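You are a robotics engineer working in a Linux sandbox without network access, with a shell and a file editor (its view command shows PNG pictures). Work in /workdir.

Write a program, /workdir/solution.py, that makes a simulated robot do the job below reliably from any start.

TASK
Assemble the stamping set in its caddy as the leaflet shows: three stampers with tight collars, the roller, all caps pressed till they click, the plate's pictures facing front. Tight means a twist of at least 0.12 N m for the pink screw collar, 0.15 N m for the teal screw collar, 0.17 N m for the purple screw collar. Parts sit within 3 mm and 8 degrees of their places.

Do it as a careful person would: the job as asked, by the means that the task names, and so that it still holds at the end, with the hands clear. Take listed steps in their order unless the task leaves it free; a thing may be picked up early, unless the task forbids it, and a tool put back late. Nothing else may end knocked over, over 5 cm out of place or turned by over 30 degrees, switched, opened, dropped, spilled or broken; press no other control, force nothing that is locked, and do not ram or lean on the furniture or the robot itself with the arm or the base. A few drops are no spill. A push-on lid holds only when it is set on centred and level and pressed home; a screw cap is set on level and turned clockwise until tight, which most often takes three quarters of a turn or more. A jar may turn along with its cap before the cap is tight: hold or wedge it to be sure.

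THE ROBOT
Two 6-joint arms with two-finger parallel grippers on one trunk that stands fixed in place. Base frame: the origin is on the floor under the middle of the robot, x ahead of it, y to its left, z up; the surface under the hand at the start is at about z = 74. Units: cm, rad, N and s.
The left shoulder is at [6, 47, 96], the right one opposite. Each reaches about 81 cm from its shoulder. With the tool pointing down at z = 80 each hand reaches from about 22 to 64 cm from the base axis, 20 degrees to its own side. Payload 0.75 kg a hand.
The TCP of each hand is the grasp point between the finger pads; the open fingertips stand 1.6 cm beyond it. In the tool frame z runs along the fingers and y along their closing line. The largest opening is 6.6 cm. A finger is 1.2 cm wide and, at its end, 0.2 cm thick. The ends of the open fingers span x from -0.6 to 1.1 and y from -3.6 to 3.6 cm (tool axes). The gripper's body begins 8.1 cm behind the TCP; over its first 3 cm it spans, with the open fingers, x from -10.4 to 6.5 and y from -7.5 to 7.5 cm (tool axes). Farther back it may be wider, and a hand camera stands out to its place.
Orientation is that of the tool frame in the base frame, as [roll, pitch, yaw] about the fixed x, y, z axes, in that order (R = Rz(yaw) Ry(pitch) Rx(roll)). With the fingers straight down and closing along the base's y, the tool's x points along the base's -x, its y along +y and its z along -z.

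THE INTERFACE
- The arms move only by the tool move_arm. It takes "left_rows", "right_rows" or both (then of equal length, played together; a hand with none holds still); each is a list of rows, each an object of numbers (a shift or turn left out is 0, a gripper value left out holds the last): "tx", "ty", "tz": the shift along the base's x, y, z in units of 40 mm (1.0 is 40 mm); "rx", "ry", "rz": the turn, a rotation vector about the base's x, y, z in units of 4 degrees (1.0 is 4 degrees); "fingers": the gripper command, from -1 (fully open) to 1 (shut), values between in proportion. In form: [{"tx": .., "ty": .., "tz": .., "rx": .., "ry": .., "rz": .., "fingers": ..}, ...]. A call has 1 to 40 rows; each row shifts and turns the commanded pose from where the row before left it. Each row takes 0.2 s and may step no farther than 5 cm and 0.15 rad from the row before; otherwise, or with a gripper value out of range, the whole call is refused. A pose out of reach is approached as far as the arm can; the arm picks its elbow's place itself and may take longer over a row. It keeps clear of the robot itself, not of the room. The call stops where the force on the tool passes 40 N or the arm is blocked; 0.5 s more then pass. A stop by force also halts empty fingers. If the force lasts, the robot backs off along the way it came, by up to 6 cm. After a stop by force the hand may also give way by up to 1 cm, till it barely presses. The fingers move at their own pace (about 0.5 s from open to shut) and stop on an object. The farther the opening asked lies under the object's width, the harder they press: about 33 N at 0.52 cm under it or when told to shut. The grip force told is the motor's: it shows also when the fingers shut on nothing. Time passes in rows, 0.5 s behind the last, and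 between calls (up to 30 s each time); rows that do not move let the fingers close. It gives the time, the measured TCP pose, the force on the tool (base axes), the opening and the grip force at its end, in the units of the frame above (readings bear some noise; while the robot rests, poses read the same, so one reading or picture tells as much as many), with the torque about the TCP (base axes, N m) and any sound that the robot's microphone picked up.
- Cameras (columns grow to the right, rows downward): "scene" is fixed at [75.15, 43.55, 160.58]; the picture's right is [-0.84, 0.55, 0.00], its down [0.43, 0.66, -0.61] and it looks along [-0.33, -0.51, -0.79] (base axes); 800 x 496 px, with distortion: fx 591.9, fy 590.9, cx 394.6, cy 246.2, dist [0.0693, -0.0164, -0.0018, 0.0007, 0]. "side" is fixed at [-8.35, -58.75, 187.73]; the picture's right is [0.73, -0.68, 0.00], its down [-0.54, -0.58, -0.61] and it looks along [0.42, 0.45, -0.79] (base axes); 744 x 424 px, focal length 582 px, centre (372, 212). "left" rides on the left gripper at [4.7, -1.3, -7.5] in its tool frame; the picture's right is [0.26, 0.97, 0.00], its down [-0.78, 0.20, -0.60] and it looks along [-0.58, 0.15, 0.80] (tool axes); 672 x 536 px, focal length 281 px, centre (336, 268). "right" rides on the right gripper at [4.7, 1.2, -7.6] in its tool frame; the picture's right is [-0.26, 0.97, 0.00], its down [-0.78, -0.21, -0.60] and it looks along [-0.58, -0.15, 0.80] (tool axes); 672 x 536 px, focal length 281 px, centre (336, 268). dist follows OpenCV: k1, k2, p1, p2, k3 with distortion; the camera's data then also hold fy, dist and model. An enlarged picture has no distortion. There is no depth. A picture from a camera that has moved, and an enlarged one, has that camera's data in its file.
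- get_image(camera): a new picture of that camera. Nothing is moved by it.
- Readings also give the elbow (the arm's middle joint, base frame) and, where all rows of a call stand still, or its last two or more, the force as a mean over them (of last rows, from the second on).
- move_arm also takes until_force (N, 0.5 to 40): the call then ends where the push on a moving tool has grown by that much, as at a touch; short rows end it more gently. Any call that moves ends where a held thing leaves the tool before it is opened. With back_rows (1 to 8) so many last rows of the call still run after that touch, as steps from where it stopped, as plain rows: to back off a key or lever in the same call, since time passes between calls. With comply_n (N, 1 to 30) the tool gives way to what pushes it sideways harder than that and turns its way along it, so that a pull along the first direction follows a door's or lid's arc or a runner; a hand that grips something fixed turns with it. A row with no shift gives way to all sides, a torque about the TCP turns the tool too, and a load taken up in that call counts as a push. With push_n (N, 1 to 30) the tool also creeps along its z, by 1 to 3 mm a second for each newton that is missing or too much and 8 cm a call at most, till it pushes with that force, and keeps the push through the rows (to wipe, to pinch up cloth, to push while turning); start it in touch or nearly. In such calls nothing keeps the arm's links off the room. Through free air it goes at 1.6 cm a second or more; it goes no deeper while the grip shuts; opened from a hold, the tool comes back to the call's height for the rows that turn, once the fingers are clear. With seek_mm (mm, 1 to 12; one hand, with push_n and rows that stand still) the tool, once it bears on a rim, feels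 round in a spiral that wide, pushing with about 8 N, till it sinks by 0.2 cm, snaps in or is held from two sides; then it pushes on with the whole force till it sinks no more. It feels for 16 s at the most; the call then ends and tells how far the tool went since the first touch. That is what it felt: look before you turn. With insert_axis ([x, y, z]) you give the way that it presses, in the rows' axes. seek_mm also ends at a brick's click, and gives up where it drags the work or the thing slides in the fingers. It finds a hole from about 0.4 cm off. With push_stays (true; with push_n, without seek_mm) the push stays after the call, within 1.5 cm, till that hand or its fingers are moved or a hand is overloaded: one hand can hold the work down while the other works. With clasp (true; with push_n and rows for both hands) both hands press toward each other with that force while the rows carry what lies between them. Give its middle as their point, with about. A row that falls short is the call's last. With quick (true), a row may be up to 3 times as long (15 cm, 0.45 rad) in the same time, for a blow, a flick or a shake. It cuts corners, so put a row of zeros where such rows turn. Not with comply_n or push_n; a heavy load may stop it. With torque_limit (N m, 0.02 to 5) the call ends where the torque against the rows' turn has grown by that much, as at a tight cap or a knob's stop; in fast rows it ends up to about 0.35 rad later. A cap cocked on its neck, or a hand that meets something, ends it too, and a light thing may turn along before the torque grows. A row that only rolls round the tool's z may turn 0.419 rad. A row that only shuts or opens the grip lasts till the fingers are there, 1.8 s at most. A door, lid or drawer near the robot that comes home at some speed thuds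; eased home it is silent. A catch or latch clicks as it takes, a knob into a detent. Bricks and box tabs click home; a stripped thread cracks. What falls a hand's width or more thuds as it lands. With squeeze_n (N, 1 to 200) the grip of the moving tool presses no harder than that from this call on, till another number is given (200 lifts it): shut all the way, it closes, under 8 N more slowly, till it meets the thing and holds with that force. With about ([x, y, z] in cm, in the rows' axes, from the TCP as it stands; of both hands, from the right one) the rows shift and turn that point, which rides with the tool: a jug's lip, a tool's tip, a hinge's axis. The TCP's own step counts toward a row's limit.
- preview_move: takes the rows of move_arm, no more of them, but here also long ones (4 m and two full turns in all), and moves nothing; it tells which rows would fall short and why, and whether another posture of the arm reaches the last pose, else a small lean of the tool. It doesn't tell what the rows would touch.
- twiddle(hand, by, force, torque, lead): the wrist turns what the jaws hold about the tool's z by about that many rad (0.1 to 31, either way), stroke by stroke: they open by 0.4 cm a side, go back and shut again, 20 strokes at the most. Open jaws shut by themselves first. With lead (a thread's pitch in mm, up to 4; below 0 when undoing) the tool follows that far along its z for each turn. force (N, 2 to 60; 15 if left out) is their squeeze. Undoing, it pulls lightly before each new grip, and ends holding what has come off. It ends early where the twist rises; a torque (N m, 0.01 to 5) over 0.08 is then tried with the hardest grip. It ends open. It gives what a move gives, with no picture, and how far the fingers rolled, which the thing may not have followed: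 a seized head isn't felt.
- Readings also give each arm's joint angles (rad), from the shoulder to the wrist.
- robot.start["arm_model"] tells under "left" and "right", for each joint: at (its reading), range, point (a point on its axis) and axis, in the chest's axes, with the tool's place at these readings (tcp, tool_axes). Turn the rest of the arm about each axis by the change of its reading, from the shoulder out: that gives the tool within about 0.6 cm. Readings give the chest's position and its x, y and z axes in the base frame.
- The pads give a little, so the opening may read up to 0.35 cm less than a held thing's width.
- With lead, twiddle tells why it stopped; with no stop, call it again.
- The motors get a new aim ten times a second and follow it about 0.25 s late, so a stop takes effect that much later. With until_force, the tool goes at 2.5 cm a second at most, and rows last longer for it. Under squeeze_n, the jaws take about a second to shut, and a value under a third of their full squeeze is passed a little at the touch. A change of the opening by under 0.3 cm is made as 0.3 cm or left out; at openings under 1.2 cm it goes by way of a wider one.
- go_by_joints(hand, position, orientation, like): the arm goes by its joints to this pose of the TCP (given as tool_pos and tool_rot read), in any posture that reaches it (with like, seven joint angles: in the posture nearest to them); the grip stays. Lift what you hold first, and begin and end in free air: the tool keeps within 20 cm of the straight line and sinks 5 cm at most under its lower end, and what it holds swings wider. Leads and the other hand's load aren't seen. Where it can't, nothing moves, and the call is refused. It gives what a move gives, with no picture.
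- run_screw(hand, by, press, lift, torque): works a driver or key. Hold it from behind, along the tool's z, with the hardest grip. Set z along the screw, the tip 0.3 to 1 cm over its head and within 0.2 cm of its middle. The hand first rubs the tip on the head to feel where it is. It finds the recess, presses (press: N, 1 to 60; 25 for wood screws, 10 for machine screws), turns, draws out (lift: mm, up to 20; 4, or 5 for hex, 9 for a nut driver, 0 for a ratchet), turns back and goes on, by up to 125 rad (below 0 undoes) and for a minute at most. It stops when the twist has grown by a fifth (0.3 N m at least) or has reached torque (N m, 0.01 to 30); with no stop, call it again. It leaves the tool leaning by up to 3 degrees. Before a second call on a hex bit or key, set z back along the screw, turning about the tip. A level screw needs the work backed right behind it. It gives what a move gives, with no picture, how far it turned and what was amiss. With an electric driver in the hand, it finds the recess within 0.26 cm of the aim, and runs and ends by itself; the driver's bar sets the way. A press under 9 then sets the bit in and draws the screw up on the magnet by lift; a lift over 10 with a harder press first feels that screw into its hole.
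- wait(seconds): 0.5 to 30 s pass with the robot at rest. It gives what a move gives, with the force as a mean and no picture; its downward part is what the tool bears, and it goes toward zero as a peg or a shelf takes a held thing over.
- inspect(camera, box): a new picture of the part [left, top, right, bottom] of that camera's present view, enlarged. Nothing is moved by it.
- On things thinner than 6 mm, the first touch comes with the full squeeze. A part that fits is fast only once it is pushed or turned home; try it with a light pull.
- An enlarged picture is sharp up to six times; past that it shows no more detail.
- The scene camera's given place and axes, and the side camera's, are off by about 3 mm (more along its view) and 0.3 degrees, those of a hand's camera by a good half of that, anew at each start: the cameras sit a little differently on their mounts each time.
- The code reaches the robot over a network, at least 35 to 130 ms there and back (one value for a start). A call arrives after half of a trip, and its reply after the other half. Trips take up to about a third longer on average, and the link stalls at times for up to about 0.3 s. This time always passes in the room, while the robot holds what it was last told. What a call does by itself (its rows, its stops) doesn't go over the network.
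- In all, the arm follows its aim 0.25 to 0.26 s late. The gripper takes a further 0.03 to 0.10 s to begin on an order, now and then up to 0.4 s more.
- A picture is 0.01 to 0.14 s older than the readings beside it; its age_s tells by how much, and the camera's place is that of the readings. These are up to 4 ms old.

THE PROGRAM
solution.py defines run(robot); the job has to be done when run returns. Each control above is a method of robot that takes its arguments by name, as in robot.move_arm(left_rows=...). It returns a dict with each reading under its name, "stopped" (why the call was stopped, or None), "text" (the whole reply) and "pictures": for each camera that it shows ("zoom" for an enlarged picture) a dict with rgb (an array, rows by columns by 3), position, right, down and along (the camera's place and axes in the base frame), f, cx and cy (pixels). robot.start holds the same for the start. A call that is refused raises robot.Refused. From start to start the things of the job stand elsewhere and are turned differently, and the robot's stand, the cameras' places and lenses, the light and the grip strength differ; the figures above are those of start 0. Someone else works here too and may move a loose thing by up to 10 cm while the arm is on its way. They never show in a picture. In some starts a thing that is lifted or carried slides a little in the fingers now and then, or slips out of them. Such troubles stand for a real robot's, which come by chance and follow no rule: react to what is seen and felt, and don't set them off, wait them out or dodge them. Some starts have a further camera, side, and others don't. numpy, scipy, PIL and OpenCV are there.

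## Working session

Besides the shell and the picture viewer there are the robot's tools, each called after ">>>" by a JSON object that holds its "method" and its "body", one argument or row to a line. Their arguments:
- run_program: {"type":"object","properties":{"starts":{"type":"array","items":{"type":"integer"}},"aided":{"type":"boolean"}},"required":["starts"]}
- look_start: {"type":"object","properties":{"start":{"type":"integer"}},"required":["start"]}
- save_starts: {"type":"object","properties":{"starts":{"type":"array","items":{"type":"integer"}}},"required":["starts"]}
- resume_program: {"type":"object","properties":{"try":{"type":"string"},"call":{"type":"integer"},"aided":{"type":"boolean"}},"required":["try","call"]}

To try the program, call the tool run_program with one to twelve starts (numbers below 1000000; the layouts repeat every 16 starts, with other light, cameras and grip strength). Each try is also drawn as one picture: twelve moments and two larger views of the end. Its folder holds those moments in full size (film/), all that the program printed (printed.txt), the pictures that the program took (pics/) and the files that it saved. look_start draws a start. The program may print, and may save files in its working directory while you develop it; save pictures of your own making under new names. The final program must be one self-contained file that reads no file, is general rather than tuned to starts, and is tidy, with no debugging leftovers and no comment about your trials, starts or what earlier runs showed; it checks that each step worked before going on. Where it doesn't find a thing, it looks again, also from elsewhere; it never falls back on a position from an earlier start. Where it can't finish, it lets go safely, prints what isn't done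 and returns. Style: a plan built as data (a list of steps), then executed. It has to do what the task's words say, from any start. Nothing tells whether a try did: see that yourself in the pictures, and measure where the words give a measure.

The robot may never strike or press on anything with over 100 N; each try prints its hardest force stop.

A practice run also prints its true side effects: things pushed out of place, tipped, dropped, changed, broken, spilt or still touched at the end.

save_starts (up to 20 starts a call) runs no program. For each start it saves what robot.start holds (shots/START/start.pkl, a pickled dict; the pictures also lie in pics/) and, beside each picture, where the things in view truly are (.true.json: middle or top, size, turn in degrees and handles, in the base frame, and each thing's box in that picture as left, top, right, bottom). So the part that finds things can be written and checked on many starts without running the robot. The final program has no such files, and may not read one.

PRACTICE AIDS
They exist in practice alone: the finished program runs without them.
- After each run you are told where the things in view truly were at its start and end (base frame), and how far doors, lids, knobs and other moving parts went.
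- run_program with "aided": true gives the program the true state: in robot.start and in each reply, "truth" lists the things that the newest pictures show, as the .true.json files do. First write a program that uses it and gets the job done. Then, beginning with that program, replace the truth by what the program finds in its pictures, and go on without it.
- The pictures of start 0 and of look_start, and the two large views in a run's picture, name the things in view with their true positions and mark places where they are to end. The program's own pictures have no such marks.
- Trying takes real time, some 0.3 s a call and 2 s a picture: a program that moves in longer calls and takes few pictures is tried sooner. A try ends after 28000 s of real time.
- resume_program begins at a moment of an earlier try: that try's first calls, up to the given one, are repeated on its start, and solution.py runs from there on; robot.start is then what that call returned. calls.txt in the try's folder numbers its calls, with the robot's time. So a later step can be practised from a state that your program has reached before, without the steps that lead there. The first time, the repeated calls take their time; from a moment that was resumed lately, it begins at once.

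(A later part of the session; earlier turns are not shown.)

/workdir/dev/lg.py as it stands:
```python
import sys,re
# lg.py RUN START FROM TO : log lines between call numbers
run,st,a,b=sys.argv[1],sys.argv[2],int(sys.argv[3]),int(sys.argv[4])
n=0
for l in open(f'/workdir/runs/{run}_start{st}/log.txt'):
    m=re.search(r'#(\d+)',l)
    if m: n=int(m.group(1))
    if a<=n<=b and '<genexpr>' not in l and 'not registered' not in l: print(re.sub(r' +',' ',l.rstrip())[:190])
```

```bash
cd /workdir && python dev/lg.py 040 91 0 480 | grep -v -E "land " | cut -c1-165 | head -100
```

```text
 #99 survey 257s caddy [53.42 -2.02 77.2 ] leaflet [69.39 -8.66]
 pink barrel [67.6 21.72 75.23] s0.87 az 4 err [-0.02 0.14 0.03] tilt 87/87
 teal barrel [68.38 15.59 75.56] s0.71 az 1 err [ 0.16 -0.09 -0.04] tilt 88/87
 teal jelly [38.43 26.61 76.14] s0.87 az 119 err [-0.09 0.03 0.14] tilt 98/0
 purple barrel [46.83 26.58 76.95] s0.54 az 78 err [ 0.01 -0.09 -0.45] tilt 2/0 dyaw -4
 purple jelly [51.84 18.64 76.5 ] s0.80 az 113 err [ 0.02 -0.24 0.5 ] tilt 100/0
STEP 1 put teal barrel #99 t149
 grasp left tilt 47 az 0 camz -0.7 q [-0.61 1.11 0.95 0.94 0.58 -1.32] h0.9 rise 3.4 66 11.5s
 restate True left [ -5. 14. -38. -15. 13. 20.] -> [ -5. 13. -19. -2. 5. 4.]
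 #107 locate s0.71 [68.7 15.68 75.51] err [ 0.48 0. -0.09] tilt 87/87
 grasp left tilt 48 az 2 camz -0.7 q [-0.61 1.12 0.94 0.99 0.6 -1.38] h0.9 rise 3.5 66 0.1s
 #111 locate s0.71 [68.97 15.72 75.51] err [ 0.75 0.04 -0.09] tilt 87/87
 #117 held s0.44 sup0.28 w3.33 foot [1.21 0.1 0.14] err [ 0.61 0.17 -0.05] tilt 86/88
 #119 held s0.75 sup0.68 w3.33 foot [1.09 0.11 0.12] err [ 0.65 0.17 -0.01] tilt 87/88
 place rest [35.62 18.64 76.29] up [0.86 0.5 0.05] v13.2 left tilt 48 az 32 camz -0.7 q [-1.11 0.69 1.86 1.07 1.06 -2.44]
 #124 held s0.71 sup0.58 w3.33 foot [1.13 0.1 0.14] err [ 0.48 0.45 -0.16] tilt 86/88
 #127 held s0.62 sup0.62 w3.33 foot [1.11 0.07 0.13] err [ 0.44 0.49 -0.14] tilt 87/88
 #127 insert from [ 0.09 -0.08 0.61] [ 0.4 -0.1 0.1] true [-0.35 -0.57 0.77]
 #128 INS teal barrel rest 0.06 F [-2. 3. 3.] | 16 d6,-8
 grasp left tilt 42 az -150 camz 0.7 q [-0.4 0.87 1.38 -0.54 1.44 -0.71] h4.4 rise 3.3 66 0.4s
 #137 locate s0.81 [37.68 19.37 76.49] err [ 0.25 -0. 0.09] tilt 86/88
 grasp left tilt 48 az -150 camz 0.7 q [-0.39 0.94 1.31 -0.6 1.55 -0.68] h4.4 rise 3.3 66 0.2s
 #141 locate s0.81 [37.67 19.36 76.41] err [ 0.25 -0.02 0.01] tilt 87/88
 #145 down [ 0.16 -0.08 0.45] [-0.38 0.94 1.3 -0.61 1.56 -0.67] F [-4.3 2.1 8.9]
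 #147 held s0.76 sup0.62 w3.25 foot [2.94 0.1 4.63] err [ 0.29 -0.04 0.08] tilt 88/87
 #149 held s0.73 sup0.57 w3.25 foot [2.94 0.11 4.7 ] err [ 0.21 -0.07 0.04] tilt 88/88
 place seat left tilt 39 az -2 camz -0.6 q [-0.94 0.95 1.02 0.74 0.87 -1.38]
 #154 held s0.80 sup0.75 w3.25 foot [2.96 0.15 4.68] err [ 0.11 -0.02 0.12] tilt 0/1 dyaw -0
 #163 held s0.73 sup0.72 w3.25 foot [2.98 0.15 4.63] err [ 0.06 -0. 0.06] tilt 0/1 dyaw 0
 #172 held s0.75 sup0.74 w3.25 foot [2.98 0.15 4.61] err [ 0.1 -0.02 0.09] tilt 0/1 dyaw 1
 #181 held s0.73 sup0.69 w3.25 foot [2.96 0.16 4.61] err [0.07 0.04 0.11] tilt 0/0 dyaw 0
 #184 held s0.76 sup0.75 w3.25 foot [2.99 0.16 4.58] err [0.07 0.06 0.07] tilt 0/0 dyaw 1
 #184 insert from [-0.05 -0.04 1.97] [-0.2 0.4 -0.3] true [-0.09 -0.1 1.9 ]
 #187 INS teal barrel seat 0.12 F [-5. 7. 6.] | -1 d3,6 | 10 d2,-1 | 22 d0,1
 #192 measure_seated teal barrel s0.67 sup0.63 moved [0.05 0.01 0.06] err [0.11 0.01 0.06] tilt 2/0 dyaw 0
 => truth [51.6, 1.9, 78.2] tilt 0 yaw -90.0 off seat [ 0.01 0. -0. ]
STEP 0 put purple barrel #192 t321
 grasp left tilt 35 az 71 camz -0.6 q [-0.7 0.75 1.46 0.63 1.27 -2.27] h4.4 rise 2.4 1 0.5s
 TROUBLE #198 the purple barrel is not where it was
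 #255 survey 68s caddy [53.42 -2.02 77.2 ] leaflet [69.39 -8.66]
 pink barrel [67.6 21.72 75.23] s0.86 az 4 err [-0.02 0.14 0.03] tilt 87/87
 teal jelly [38.43 26.61 76.14] s0.89 az 119 err [-0.09 0.03 0.14] tilt 98/0
 purple barrel [46.86 26.63 77.05] s0.53 az 119 err [ 0.04 -0.05 -0.35] tilt 2/0 dyaw -0
 purple jelly [51.84 18.64 76.5 ] s0.77 az 113 err [ 0.02 -0.24 0.5 ] tilt 100/0
 purple cap [37.55 10.01 75.74] s0.52 az 122 err [-0.07 0.03 -0.06] tilt 0/0
STEP 2 put pink barrel #255 t394
 grasp left tilt 48 az 5 camz -0.7 q [-0.5 1.09 1. 1.03 0.54 -1.38] h4.4 rise 2.9 66 27.1s
 #263 locate s0.91 [67.73 21.61 75.31] err [0.11 0.03 0.11] tilt 88/87
 grasp left tilt 47 az 5 camz -0.7 q [-0.5 1.11 0.96 0.95 0.57 -1.3 ] h4.4 rise 2.9 66 0.1s
 #269 locate s0.91 [67.79 21.58 75.31] err [0.17 0.01 0.11] tilt 88/87
 #277 held s0.78 sup0.72 w2.48 foot [ 3.63 -0.01 -2.06] err [ 0.33 -0.07 0.07] tilt 86/87
 #279 held s0.77 sup0.71 w2.48 foot [ 3.6 0.04 -2.09] err [ 0.35 -0.02 0.03] tilt 87/88
 place rest [35.62 18.64 75.89] up [0.86 0.5 0.05] v11.7 left tilt 47 az 29 camz -0.7 q [-1.03 0.67 1.9 1.16 0.97 -2.46]
 #284 held s0.79 sup0.75 w2.48 foot [ 3.64 0.03 -2.08] err [ 0.19 0.15 -0.05] tilt 86/87
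 #287 held s0.90 sup0.94 w2.48 foot [ 3.62 -0.01 -2.37] err [0.05 0.03 0.01] tilt 89/88
 #287 insert from [ 0.01 -0.27 0.78] [-1.1 1.9 0.7] true [-0.05 -0.27 0.67]
 #288 INS pink barrel rest 0.07 F [-4. 5. 4.] | 17 d6,-4
 grasp left tilt 42 az -150 camz 0.7 q [-0.4 0.88 1.38 -0.54 1.44 -0.71] h4.4 rise 2.9 66 0.2s
 #297 locate s0.91 [38.13 19.9 76.17] err [0.21 0.02 0.17] tilt 87/87
 grasp left tilt 42 az -150 camz 0.7 q [-0.4 0.89 1.37 -0.54 1.45 -0.72] h4.4 rise 2.9 66 0.4s
 #301 locate s0.91 [38.17 19.89 76.21] err [0.25 0.01 0.21] tilt 87/87
 #309 held s0.77 sup0.80 w2.48 foot [3.55 0.03 3.95] err [0.35 0.01 0.24] tilt 87/87
 #310 move_arm STOP stopped in row 7 (left hand): the held thing left the tool; the commanded pose is now the measured one
 TROUBLE #311 stopped in row 7 (left hand): the held thing left the tool; the commanded pose is now the measured one
 #313 MOVED pink barrel [37.9, 20.8, 76.0] 87 -> [37.7, 21.4, 76.1] 90
 restate True left [ 4. 10. -18. 1. 9. -4.] -> [ 4. 8. -1. 1. -1. -3.]
 restate True right [ 3. -8. 18. -0. -7. -1.] -> [ 3. 5. -7. -1. 7. 1.]
 #370 survey 51s caddy [53.42 -2.02 77.2 ] leaflet [69.39 -8.66]
 pink barrel [37.5 21.48 76.05] s0.72 az 24 err [-0.02 0.11 -0.05] tilt 85/90
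 teal jelly [38.43 26.61 76.14] s0.90 az 119 err [-0.09 0.03 0.14] tilt 98/0
 purple barrel [46.89 26.69 76.99] s0.55 az 101 err [ 0.07 0.01 -0.41] tilt 2/0 dyaw -1
 purple jelly [51.84 18.64 76.5 ] s0.77 az 113 err [ 0.02 -0.24 0.5 ] tilt 100/0
 purple cap [37.55 10. 75.75] s0.52 az 108 err [-0.07 0.03 -0.05] tilt 0/0
STEP 0 put purple barrel #370 t568
 grasp left tilt 36 az 73 camz -0.6 q [-0.7 0.77 1.43 0.62 1.31 -2.31] h4.4 rise 2.4 1 0.3s
 TROUBLE #378 the purple barrel is not where it was
 restate True right [ 1. -4. 8. -1. 3. -5.] -> [ 2. 3. -5. -2. 7. -1.]
 #435 survey 47s caddy [53.42 -2.02 77.2 ] leaflet [69.39 -8.66]
 pink barrel [37.5 21.49 76.05] s0.73 az 24 err [-0.02 0.11 -0.05] tilt 84/90
 teal jelly [38.43 26.61 76.14] s0.90 az 119 err [-0.09 0.03 0.14] tilt 98/0
 purple barrel [46.84 26.68 76.99] s0.54 az 111 err [ 0.02 0.01 -0.41] tilt 2/0 dyaw -0
 purple jelly [51.84 18.64 76.5 ] s0.78 az 113 err [ 0.02 -0.24 0.5 ] tilt 100/0
 purple cap [37.54 10.01 75.74] s0.53 az 125 err [-0.08 0.03 -0.06] tilt 0/0
STEP 2 put pink barrel #435 t664
 grasp left tilt 2 az -131 camz 0.0 q [-0.69 0.53 1.87 -0.03 0.77 -1.09] h0.9 rise 3.3 66 9.8s
 #443 locate s0.73 [37.53 21.45 76.08] err [ 0.01 0.08 -0.02] tilt 84/90
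 grasp left tilt 28 az 180 camz -0.4 q [-0.53 0.8 1.4 -0.22 1.4 2.14] h4.4 rise 3.0 66 0.1s
 grasp left tilt 28 az 180 camz -0.4 q [-0.53 0.8 1.4 -0.22 1.4 2.14] h4.4 rise 3.0 66 0.1s
 #449 locate s0.73 [37.75 21.35 76.09] err [ 0.23 -0.03 -0.01] tilt 85/90
 grasp left tilt 11 az -145 camz -0.2 q [-0.64 0.56 1.83 -0.22 0.86 2.14] h0.9 rise 3.2 66 0.2s
 #453 locate s0.73 [37.7 21.33 76.14] err [ 0.18 -0.05 0.04] tilt 87/90
 #459 held s0.93 sup0.90 w2.10 foot [-0.39 0.05 1.13] err [ 0.19 -0.01 0.03] tilt 87/90
 #461 held s0.88 sup0.81 w2.10 foot [-0.39 0.05 1.13] err [ 0.16 0. -0.03] tilt 87/90
 place rest [57.36 21.39 75.89] up [0. 1. 0.05] v9.9 left tilt 11 az -98 camz -0.2 q [-0.39 1. 0.94 -0.19 1.19 1.22]
 #466 held s0.89 sup0.85 w2.10 foot [-0.38 0.07 1.12] err [0. 0.01 0.05] tilt 88/89
 #469 held s0.92 sup0.91 w2.10 foot [-0.39 0.06 1.13] err [-0.02 0.04 0.12] tilt 86/89
 #469 insert from [-0.24 0.14 0.15] [0.9 0.3 0.4] true [-0.24 0.09 0.07]
 #470 INS pink barrel rest 0.13 F [-4. 1. 7.] | 23 d-12,7
 grasp left tilt 50 az -90 camz 0.8 q [-0.1 0.99 1.24 -1. 1.13 -1.12] h4.4 rise 2.9 66 0.1s
 #479 locate s0.73 [57.29 24.12 76.17] err [0.07 0.04 0.07] tilt 87/90
```

```bash
cd /workdir; wc -l src/*.py; ls runs | tail -20; cat build.py
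```

```text
   100 src/10_geometry.py
   130 src/20_arm.py
   287 src/30_view.py
   177 src/35_caddy.py
   181 src/40_parts.py
   126 src/45_scene.py
   332 src/46_find.py
   237 src/50_hand.py
   247 src/55_planner.py
   271 src/60_rig.py
   535 src/70_work.py
  2623 total
034_start77
034_start78
034_start79
035_start75
036_start70
037_start64
038_start70
039_start70
040_start80
040_start81
040_start82
040_start83
040_start84
040_start85
040_start86
040_start89
040_start90
040_start91
040_start92
040_start95
import glob,sys
parts=[open(f).read() for f in sorted(glob.glob('/workdir/src/[0-9]*.py'))]
body=''.join(parts).rstrip()+'\n'
open('/workdir/dev/lib.py','w').write(body)
if len(sys.argv)>1:
    extra='' if sys.argv[1]=='final' else '\n\nCFG=dict(%s)\n'%(sys.argv[2] if len(sys.argv)>2 else '')+open(f'/workdir/dev/{sys.argv[1]}.py').read()
    open('/workdir/solution.py','w').write(body+extra)
```

```bash
cd /workdir; cat src/70_work.py
```

```text
# ---------------------------------------------------------------- the plan

@dataclass(frozen=True)
class Step:
    """What to do with a part of a unit; within a stage, the units may go in any order.

    The part's foot is to be at the seat, in the caddy's frame; it first meets its base (or the caddy)
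    higher by entry. Twist is the least that counts as tight, in N m.
    """
    stage: int
    unit: str
    action: str
    part: str
    base: str = None
    seat: tuple = (0, 0, 0)
    entry: float = 0.0
    twist: float = 0.0

    def __str__(self):
        return f"{self.action.replace('_', ' ')} the {self.part}"


STAMPERS = {'purple': 0.17, 'teal': 0.15, 'pink': 0.12}
THREAD_PITCH, THREAD_LENGTH = 0.2, 0.55
PLAN = [
    *(Step(1, colour, 'put', f'{colour} barrel', None, (*SOCKETS[colour], -1.6), 1.6) for colour in STAMPERS),
    *(Step(2, colour, 'put', f'{colour} jelly', f'{colour} barrel', (*SOCKETS[colour], 2.8), 0.8) for colour in STAMPERS),
    *(step for colour, twist in STAMPERS.items() for step in (
        Step(3, colour, 'put', f'{colour} collar', f'{colour} barrel', (*SOCKETS[colour], 2.8 + THREAD_LENGTH), 0.85),
        Step(3, colour, 'tighten', f'{colour} collar', f'{colour} barrel', (*SOCKETS[colour], 2.8), twist=twist))),
    *(step for colour in STAMPERS for step in (
        Step(4, colour, 'put', f'{colour} cap', f'{colour} collar', (*SOCKETS[colour], 4.08), 0.9),
        Step(4, colour, 'press', f'{colour} cap', f'{colour} collar', (*SOCKETS[colour], 3.91)))),
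    Step(5, 'roller', 'put', 'handle', None, (*SOCKETS['yellow'], -2.0), 2.0),
    Step(6, 'roller', 'put', 'roll', 'handle', (*SOCKETS['yellow'], 3.9), 5.7),
    Step(6, 'roller', 'put', 'end cap', 'handle', (*SOCKETS['yellow'], 9.0), 0.6),
    Step(6, 'roller', 'press', 'end cap', 'handle', (*SOCKETS['yellow'], 8.9)),
    Step(7, 'plate', 'put', 'plate', None, (*SLOT_MIDDLE, -SLOT_DEPTH), SLOT_DEPTH),
    Step(7, 'plate', 'push_home', 'plate', None, (*SLOT_MIDDLE, -SLOT_DEPTH)),
]
MOST_TRIES, FAR_AWAY, MOST_SLIDE = 9, 70.0, 0.7
SQUEEZES = {'jelly': 15, 'cap': 20, 'roll': 20}
PRESSING_FORCES = (8, 14, 19, 24, 28, 32)
# The height over its seat from which a part that is let go settles by itself.
SETTLES_FROM = {'barrel': 1.25, 'jelly': 0.5, 'collar': 0.65, 'cap': 0.42, 'roll': 1.0, 'plate': 0.45}
# The plate is guided home between fingers this far apart, once it is this deep in its slot.
GUIDING_GAP, GUIDED_FROM = 0.6, 0.25
# Where to aim, try by try: beyond the seat as the hand's camera sees it, to its left, and a barrel's spin.
AIMS = ((0, 0, 0), (-0.1, 0, 0), (0.14, 0, 0), (0, 0.14, 0.1), (0, -0.14, -0.1), (-0.22, 0, 0), (0.28, 0, 0))


# ---------------------------------------------------------------- the work

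class Assembler(Rig):
    """Carries out the steps."""

    def __init__(self, robot):
        super().__init__(robot)
        self.done, self.tries = set(), Counter()
        self.turned, self.fast = {}, set()

    def stack(self, spot, but=None):
        return tuple(part for part in self.scene.standing([but]) if part.placed and norm((part.middle - spot)[:2]) < 2)

    def seat_of(self, step):
        return self.scene.caddy @ shift(step.seat)

    def seats_for(self, step):
        """The ways to set a part in. Far away, the plate is set in a little, leaning toward the robot, and slides home."""
        seat = self.seat_of(step)
        seats = [Place(seat, step.entry, self.stack(seat[:3, 3]), is_seat=True)]
        if step.part == 'plate':
            seats += [Place(leaning_in_slot(seat, lean, depth), depth, value=3 * (SLOT_DEPTH - depth), is_seat=True)
                      for lean, depth in ((2.5, 1.45), (4.5, 1.25), (2, 0.9), (5.5, 0.9), (9, 0.7))]
        return seats

    def sits(self, step):
        """Whether a part, as last seen, is in its seat. One that was screwed or clicked on is not taken off again."""
        part, seat = self.scene.parts[step.part], self.seat_of(step)
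        if part in self.fast or self.turned.get(part, 0) > np.pi:
            return part.shape.alike(seat, part.pose)
        off, tilt = part.middle - part.shape.middle_at(seat), angle_between(part.pose[:3, 2], Z)
        most_tilt = rad(4 if step.action == 'press' else 8)
        return norm(off[:2]) < (0.6 if step.base else 0.45) and abs(off[2]) < 0.3 and tilt < most_tilt

    @staticmethod
    def grips(hand, grip):
        return -0.5 - abs(grip.skew) < hand.opening - grip.width < 0.35 + 4 * abs(grip.skew) and hand.opening > 0.04

    def check_grip(self, hand, grip):
        if not self.grips(hand, grip):
            raise Trouble(f'the fingers are {hand.opening:.1f} cm apart and do not hold the part')

    @staticmethod
    def check_hold(hand, place):
        if place.is_seat and (hand.slide > MOST_SLIDE or hand.hold_in_doubt):
            raise Trouble(f'the {hand.part.name} has slid in the fingers')

    def let_go(self, hand, grip, rise):
        hand.relax()
        hand.set_fingers(opening_for(grip))
        hand.part = None
        hand.rise(rise)

    def approach(self, route):
        """Brings a hand over a loose part and measures it from there; gives the grasp."""
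        part = route.part
        for attempt in range(5):
            grasp = route.choose_grasp()
            hand, seen = grasp.hand, part.pose
            self.travel(hand, lookout(grasp.tool, grasp.rise + 2))
            hand.set_fingers(opening_for(grasp.grip))
            self.locate(hand, part)
            if not part.shape.alike(seen, part.pose):
                continue
            better = route.choose_grasp()
            if better.hand is hand and norm(twist_to(hand.pose, better.tool)[3:]) < 0.5:
                grasp, seen = better, part.pose
            elif attempt < 2:
                continue
            hand.set_fingers(opening_for(grasp.grip))
            hand.land(shift(grasp.rise * Z) @ grasp.tool, tolerance=0.12, tries=2)
            self.locate(hand, part)
            if part.shape.alike(seen, part.pose):
                return replace(grasp, tool=part.shape.carry_along(grasp.tool, seen, part.pose))
            hand.rise(2.0)
        raise Trouble(f'the {part.name} looks different each time')

    def pick(self, part, grasp, origin):
        """Takes up a part and measures how it sits in the fingers. A jelly is not to be held by its flange."""
        hand, grip = grasp.hand, grasp.grip
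        for higher in (0.0, 0.3, 0.6):
            if higher:
                hand.set_fingers(opening_for(grip))
            self.come_down(hand, shift(higher * part.pose[:3, 2]) @ grasp.tool, grasp.rise)
            hand.set_fingers(0.0, SQUEEZES.get(part.shape.kind, FULL_SQUEEZE))
            if part.shape.kind != 'jelly' or not 0.02 < hand.opening - grip.width < 0.4:
                break
        self.check_grip(hand, grip)
        hold = inv(hand.pose) @ part.pose
        hand.part, hand.hold = part, shift(-(hold @ np.r_[0, grip.aside, grip.height, 1])[1] * Y) @ hold
        hand.bumped, part.tumbled = False, False
        self.fast.discard(part)
        self.turned.pop(part, None)
        self.measure_held(hand, self.look(hand), grounded=True)
        hand.glide(shift((origin.entry + 2.0) * Z) @ hand.pose, 0.6)
        self.check_grip(hand, grip)
        self.measure_held(hand, self.look(hand))

    @staticmethod
    def come_down(hand, tool, rise):
        """Brings the open fingers down round a part."""
        hand.land(shift(rise * Z) @ tool, tolerance=0.12, tries=2)
        hand.glide(shift(0.5 * Z) @ tool, 0.6)
        miss = apply(hand.pose, PAD[None])[0] - apply(tool, PAD[None])[0] - 0.5 * Z
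        if miss[2] > 0.6:
            raise Trouble('the fingers have met something on the way down')
        hand.glide(shift(-miss) @ tool, 0.3)

    def stray(self, view, part, height):
        """How far a placed part's axis is off at this height; where the caddy shows, small readings are noise."""
        sighting = self.finder.fit_standing(view, part, part.pose)
        on_axis = np.r_[part.pose[:2, 3], height]
        off = (apply(sighting.pose @ inv(part.pose), on_axis[None])[0] - on_axis) * [1, 1, 0]
        return off * (sighting.support > 0.45) * (ramp(norm(off), 0.2, 0.45) if view.registered else 1.0)

    def line_up(self, hand, place, aim, base):
        """Holds the part just over its place, as the hand's camera sees both; gives the goal, or None if it is not reached."""
        for attempt in range(6):
            view = self.look(hand)
            self.measure_held(hand, view)
            self.check_hold(hand, place)
            goal = shift(self.stray(view, base, aim[2, 3])) @ aim if base else aim
            over = shift((place.entry + 0.45) * Z) @ goal
            error = twist_to(over, hand.part.pose)
            loosely = 1 + 0.3 * attempt if place.entry else 5
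            if attempt and norm(error[:2]) < 0.06 * loosely and abs(error[2]) < 0.2 * loosely and norm(error[3:]) < 0.03 * loosely:
                return goal
            if attempt < 5:
                hand.land(over @ inv(hand.hold), hand.hold[:3, 3], tolerance=0.05 if place.entry else 0.3)
        return goal if norm(error[:2]) < 0.4 or not place.entry else None

    @staticmethod
    def lower(hand, goal, height, twist, push=0.0):
        """Lowers the held part in one smooth move, turning it clockwise; gives the height over its goal that it comes to."""
        top = (hand.pose_at(hand.intent) @ hand.hold)[2, 3] - goal[2, 3]
        heights, angles = np.linspace((top, 0), (height, twist), 7)[1:].T
        hand.follow(hand.joints_for(shift(heights[:, None] * Z) @ goal @ turn(Z, -angles) @ inv(hand.hold)), 0.3, 0.04, push)
        return (hand.pose @ hand.hold)[2, 3] - goal[2, 3]

    def room_to_turn(self, hand, pose):
        """How far the hand can turn the part that it holds clockwise from this pose."""
        angles, axis = rad(np.arange(5, 91, 5)), pose[:3, 3]
        tools = shift(axis) @ turn(Z, -angles) @ shift(-axis) @ pose @ inv(hand.hold)
        costs = station_cost(self.scene, hand, tools, hand.opening + FINGER_ROOM, 3.0, self.stack(axis), hand.part)
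        return max(angles[np.isfinite(np.cumsum(costs))], default=0.0)

    def insert(self, hand, place, goal):
        """Lowers the held part a little way in and, while it follows, on to its goal; gives its height over that.

        A collar is turned meanwhile, which lets it slip over the jelly. Once a part is in, the hand yields to its guide.
        """
        twist = 0.4 * self.room_to_turn(hand, goal) if place.is_seat and hand.part.shape.kind == 'collar' else 0.0
        most_lag = 0.35
        for height in (*np.arange(place.entry - 0.55, 0.2, -0.8), -0.1):
            reached = self.lower(hand, goal, height, twist)
            if twist and reached - height > most_lag and reached > SETTLES_FROM['collar']:
                hand.relax()
                goal = goal @ turn(Z, -twist)
                reached = self.lower(hand, goal, reached - 0.15, twist, push=8.0)
            if reached - height > most_lag:
                break
            goal = shift(((hand.pose @ hand.hold)[:3, 3] - goal[:3, 3]) * [1, 1, 0]) @ goal @ turn(Z, -twist)
            most_lag, twist = 0.5, 0.7 * twist
        return reached

    def guide_home(self, hand, step):
        """Lets the plate slide down its slot between the barely opened fingers, which stand it upright."""
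        hand.relax()
        hand.set_fingers(GUIDING_GAP)
        seat, start = self.seat_of(step), hand.pose
        across = apply(inv(seat) @ start, PAD[None])[0, 0]
        for sway in (0.15, -0.1, 0.0):
            hand.glide(shift((sway - across) * seat[:3, 0]) @ start, 0.2)

    def set_down(self, route, step, grasp, places):
        """Sets the held part in the best of these places, aiming a little differently each time that it is held up."""
        hand, part = grasp.hand, route.part
        for beyond, left, spin in AIMS:
            self.check_grip(hand, grasp.grip)
            place, goal = route.choose_place(hand, grasp.grip, places)
            if place is None:
                place, goal = places[-1], grasp.tool @ hand.hold
                lowest = apply(np.array([place.pose, goal]), part.shape.points)[..., 2].min(1)
                goal = shift((lowest[0] - lowest[1]) * Z) @ goal
            self.check_hold(hand, place)
            tool = goal @ inv(hand.hold)
            self.travel(hand, shift((place.entry + 2.0) * Z) @ tool)
            ahead = unit((tool[:3, :3] @ (PAD - hand.model.mount[:3, 3])) * [1, 1, 0])
            aim = nudge(goal, np.r_[beyond * ahead + left * np.cross(Z, ahead), spin * Z * (part.shape.kind == 'barrel')])
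            goal = self.line_up(hand, place, aim, self.scene.parts.get(step.base) if place.is_seat else None)
            if goal is not None:
                self.caddy_touched |= place.is_seat
                height = self.insert(hand, place, goal)
                if place.is_seat and part.shape.kind == 'plate' and place.entry - height > GUIDED_FROM:
                    self.guide_home(hand, step)
                    return place
                if height < SETTLES_FROM.get(part.shape.kind, 0.3) or not place.entry:
                    return place
                hand.bumped = True
                hand.relax()
                hand.glide(shift((place.entry + 1.5 - height) * Z) @ hand.pose, 0.6)
            self.measure_held(hand, self.look(hand))
        raise Trouble(f'the {part.name} does not go in')

    def deliver(self, route, step, grasp, origin):
        """Sets the held part in its seat, or down for another grasp; if that fails, back where it came from."""
        hand, part = grasp.hand, route.part
        places = [place for place in route.places if not place.is_seat or abs(grasp.grip.skew) < MOST_SKEW]
        try:
            place = self.set_down(route, step, grasp, places + [origin])
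        except Trouble:
            if self.grips(hand, grasp.grip):
                hand.rise(2.0)
                self.set_down(route, step, grasp, [origin])
            raise
        part.pose, part.placed = hand.pose @ hand.hold, place.is_seat
        if place.is_seat and part.shape.kind == 'collar':
            self.start_thread(hand, part)
        self.let_go(hand, grasp.grip, route.rise(place, grasp.grip))

    def put(self, step):
        part = self.scene.parts[step.part]
        if part.placed:
            return
        if part.pose is None:
            raise Trouble(f'the {part.name} is not to be seen')
        route = Route(self.scene, self.hands, part, self.seats_for(step))
        for _ in range(7):
            grasp, heard = self.approach(route), len(self.link.sounds)
            if self.sits(step):
                return self.count_as_placed(step)
            origin = route.origin()
            self.pick(part, grasp, origin)
            part.expect_at(self.seat_of(step))
            self.deliver(route, step, grasp, origin)
            if part.placed:
                if part.shape.kind == 'cap' and self.clicked(heard):
                    self.fast.add(part)
                return self.count_as_placed(step) if part.shape.kind == 'plate' else self.check_seated(grasp.hand, step)
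        raise Trouble(f'the {part.name} could not be brought to its place')

    def clicked(self, since):
        return any('snap' in sound for sound in self.link.sounds[since:])

    def count_as_placed(self, step):
        part = self.scene.parts[step.part]
        part.pose, part.placed = make_pose(self.seat_of(step)[:3, 3], set_upright(part.pose)), True

    def inspect(self, step):
        """Takes a view of a seat from the front."""
        top = self.seat_of(step)[:3, 3] + SHAPES[step.part].height * Z
        hand, tool = choose_press(self.scene, self.hands, top + 2 * Z, self.stack(top), facing=1.5)
        self.travel(hand, lookout(tool, 3.0))
        hand.set_fingers(FULL_OPENING)
        return self.look(hand)

    def measure_seated(self, view, step):
        """Measures a part that should stand in its seat; tells whether it shows there."""
        part = self.scene.parts[step.part]
        self.count_as_placed(step)
        sighting = self.finder.fit_berthed(view, part, part.pose)
        if sighting.support > 0.45:
            part.pose = sighting.pose
        return max(sighting.score, sighting.support) >= LEAST_SCORE

    def check_seated(self, hand, step):
        """Looks whether a part stands in its seat and, if it does not seem to, once more from the front."""
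        part = self.scene.parts[step.part]
        self.count_as_placed(step)
        hand.glide(hand.pose_at(hand.intent) @ shift(-1.0 * Z))
        if not (self.measure_seated(self.look(hand), step) and self.sits(step)):
            self.count_as_placed(step)
            if not self.measure_seated(self.inspect(step), step):
                raise Trouble(f'the {part.name} does not show in its place')
            if not self.sits(step):
                self.undo(part)
                raise Trouble(f'the {part.name} does not sit right')
        self.count_as_placed(step)

    def turn_about(self, hand, start, axis, angles):
        """Turns the hand clockwise from its start pose about the vertical through the axis, following the thread."""
        screwing = shift(axis - THREAD_PITCH * angles[:, None] / (2 * np.pi) * Z) @ turn(Z, -angles) @ shift(-axis)
        hand.follow(hand.joints_for(screwing @ start), 2.0, 0.1, push=2)

    def start_thread(self, hand, collar):
        """Gives a collar that has just been set on its first turn, as far as the hand has room."""
        self.turned[collar] = min(self.room_to_turn(hand, collar.pose), rad(45))
        self.turn_about(hand, hand.pose, collar.pose[:3, 3], np.linspace(0, self.turned[collar], 10)[1:])

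    @staticmethod
    def resistance(hand):
        """The twist, in N m, that works against a clockwise turn."""
        return -hand.reading('moment') @ hand.pose[:3, 2]

    def stroke(self, hand, collar, axis, sweep, target):
        """Turns a gripped collar by up to the sweep, the slower the nearer the thread's end; tells whether it is tight."""
        start, angle, firm = hand.pose, 0.0, 0.0
        while angle < sweep - 0.01:
            turns = self.turned[collar] / (2 * np.pi)
            step = min(rad(3 if firm else 45 if turns < 2.2 else 15 if turns < 2.8 else 7.5), sweep - angle)
            self.turn_about(hand, start, axis, np.linspace(angle, angle + step, 7)[1:])
            angle, self.turned[collar] = angle + step, self.turned[collar] + step
            resistance = self.resistance(hand)
            if resistance > target + (0.0 if firm else 0.15):
                return True
            firm = firm + step if resistance > 0.11 else 0.0
            if firm > rad(35) and resistance > 0.7 * target:
                return True
        return False

    def tighten(self, step):
        collar = self.scene.parts[step.part]
        if collar in self.fast:
            return
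        self.turned.setdefault(collar, 0.0)
        grip, stack = Grip(0.7, 2 * collar.shape.radius), self.stack(collar.middle)
        axis = self.seat_of(step)[:3, 3]
        hand, first, sweep = choose_stroke(self.scene, self.hands, axis + (grip.height + 0.2) * Z, opening_for(grip), stack)
        self.travel(hand, lookout(first, 4.5))
        hand.set_fingers(opening_for(grip))
        self.look(hand)
        hand.land(shift(2.5 * Z) @ first, tolerance=0.12, tries=2)
        centring = self.stray(self.look(hand), collar, axis[2])
        axis, first = axis + centring, shift(centring - 0.2 * Z) @ first
        for count in itertools.count():
            left = max(THREAD_LENGTH - THREAD_PITCH * self.turned[collar] / (2 * np.pi), 0)
            tool = shift(left * Z) @ first
            if count:
                back = shift(axis) @ turn(Z, np.linspace(-sweep, 0, 13)[1:]) @ shift(-axis) @ tool
                hand.follow(hand.joints_for(back))
            else:
                hand.glide(tool, 0.6)
            hand.restate()
            clockwise = np.r_[np.cross(-Z, tool[:3, 3] - axis), -Z] * rad(5)
            hand.land(tool, tolerance=0.15, tries=2, onward=clockwise)
            hand.set_fingers(0.0)
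            self.check_grip(hand, grip)
            self.caddy_touched = True
            tight = self.stroke(hand, collar, axis, sweep, 2 * step.twist + 0.05)
            hand.relax()
            hand.set_fingers(opening_for(grip))
            collar.pose = make_pose(axis + left * Z, collar.pose[:3, :3])
            if tight:
                self.fast.add(collar)
                break
            if self.turned[collar] > 5 * 2 * np.pi:
                raise Trouble(f'the {collar.name} does not come tight')
        hand.rise(3.0)
        self.check_seated(hand, step)

    def push_down(self, spot, point, forces, facing=0.0):
        """Pushes on a spot with this point of the shut fingers, harder and harder; gives the hand and whether it clicked."""
        hand, tool = choose_press(self.scene, self.hands, spot, self.stack(spot), point, facing)
        heard = len(self.link.sounds)
        self.travel(hand, lookout(tool, 4.0))
        hand.set_fingers(0.0)
        self.look(hand)
        hand.land(shift(0.6 * Z) @ tool, point, tolerance=0.1, tries=3)
        self.caddy_touched = True
        hand.glide(shift(-0.15 * Z) @ tool, 0.3)
        for force in forces:
            if not self.clicked(heard) and norm(hand.reading('contact_force')) < 34:
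                hand.follow([hand.intent], 0.5, push=force)
        hand.follow([hand.intent], 0.8)
        hand.rise(2.5)
        hand.set_fingers(FULL_OPENING)
        return hand, self.clicked(heard)

    def press(self, step):
        cap = self.scene.parts[step.part]
        if cap in self.fast:
            return
        top = apply(cap.pose, cap.shape.height * Z[None])[0]
        hand, clicked = self.push_down(top, FINGERTIP, PRESSING_FORCES)
        if clicked:
            self.fast.add(cap)
        self.check_seated(hand, step)
        if not clicked:
            raise Trouble(f'the {cap.name} did not click')

    def push_home(self, step):
        """Measures the plate with the fixed cameras; while it is wedged in its slot, pushes its higher corner down."""
        plate, ends = self.scene.parts[step.part], np.array([-Y, Y])
        for force in (3, 6, 10, None):
            views, seat = sum(self.overview(), []), self.seat_of(step)
            sighting = max((self.finder.fit_wedged(view, plate, seat) for view in self.finder.best_views(views, plate.shape, seat)),
                           key=lambda s: s.score)
            plate.pose = sighting.pose
            heights = apply(plate.pose, 3 * ends)[:, 2] - seat[2, 3]
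            if sighting.score < LEAST_SCORE or angle_between(plate.pose[:3, 2], Z) > rad(18):
                break
            if heights.max() < 0.3:
                return self.count_as_placed(step)
            if force:
                self.push_down(apply(plate.pose, 2.2 * ends + plate.shape.height * Z)[heights.argmax()], FINGER_END, [force], 0.5)
        self.undo(plate)
        raise Trouble('the plate does not go home')

    def undo(self, part):
        """Counts a part as loose again, and the steps with it and those that build on it as open."""
        first, part.tumbled = next(step for step in PLAN if step.part == part.name), True
        for step in PLAN[PLAN.index(first):]:
            if step.unit == first.unit:
                self.done.discard(step)
                self.scene.parts[step.part].placed = False

    def back_off(self):
        """Opens the fingers and takes the hands clear."""
        for hand in self.hands:
            if hand.parked:
                continue
            if hand.part:
                hand.part.pose, hand.part.tumbled = hand.pose @ hand.hold, True
                hand.part = None
            hand.relax()
            hand.set_fingers(min(hand.opening + FINGER_ROOM, FULL_OPENING))
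            hand.rise(5.0)
            self.park(hand)

    def review(self):
        """Finds the loose parts anew. A placed part that does not show counts as loose only if it is found elsewhere."""
        groups, missing = self.overview(), {}
        for name in dict.fromkeys(step.unit for step in PLAN):
            parts = [self.scene.parts[step.part] for step in PLAN if step.unit == name and step.action == 'put']
            for part in reversed([part for part in parts if part.placed]):
                if self.finder.judge(sum(groups, []), part) > 0.3:
                    break
                missing[part], part.placed = part.pose, False
                part.expect_at(part.pose)
        self.survey(groups)
        strays = [part for part, pose in missing.items() if part.score > FAIR_SCORE and not part.shape.alike(pose, part.pose)]
        for part, pose in missing.items():
            if part not in strays:
                part.pose, part.placed = pose, True
        for part in strays:
            self.undo(part)

    def next_step(self):
        """The open step to take now: one that has failed waits for the others, and parts far away are fetched first."""
        def urgency(step):
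            part = self.scene.parts[step.part]
            far = part.pose is not None and min(norm(part.middle - hand.model.shoulder) for hand in self.hands) > FAR_AWAY
            return step.stage, self.tries[step], step.action == 'put', not far

        firsts = {}
        for step in PLAN:
            if step not in self.done:
                firsts.setdefault(step.unit, step)
        return min((step for step in firsts.values() if self.tries[step] < MOST_TRIES), key=urgency, default=None)

    def assemble(self):
        self.prepare()
        while step := self.next_step():
            self.tries[step] += 1
            try:
                getattr(self, step.action)(step)
                self.done.add(step)
                if self.next_step():
                    continue
            except SETBACKS as trouble:
                print(f'{step}: {trouble}')
            for recovery in (self.back_off, self.review):
                insist(recovery)


def insist(action):
    """Tries an action up to three times."""
    for _ in range(2):
        try:
            return action()
        except SETBACKS as trouble:
            print(trouble)
    return action()


def run(robot):
    assembler = Assembler(robot)
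    try:
        assembler.assemble()
    except SETBACKS as trouble:
        print(f'giving up: {trouble}')
    for step in PLAN:
        if step not in assembler.done:
            print(f'not done: {step}')
```

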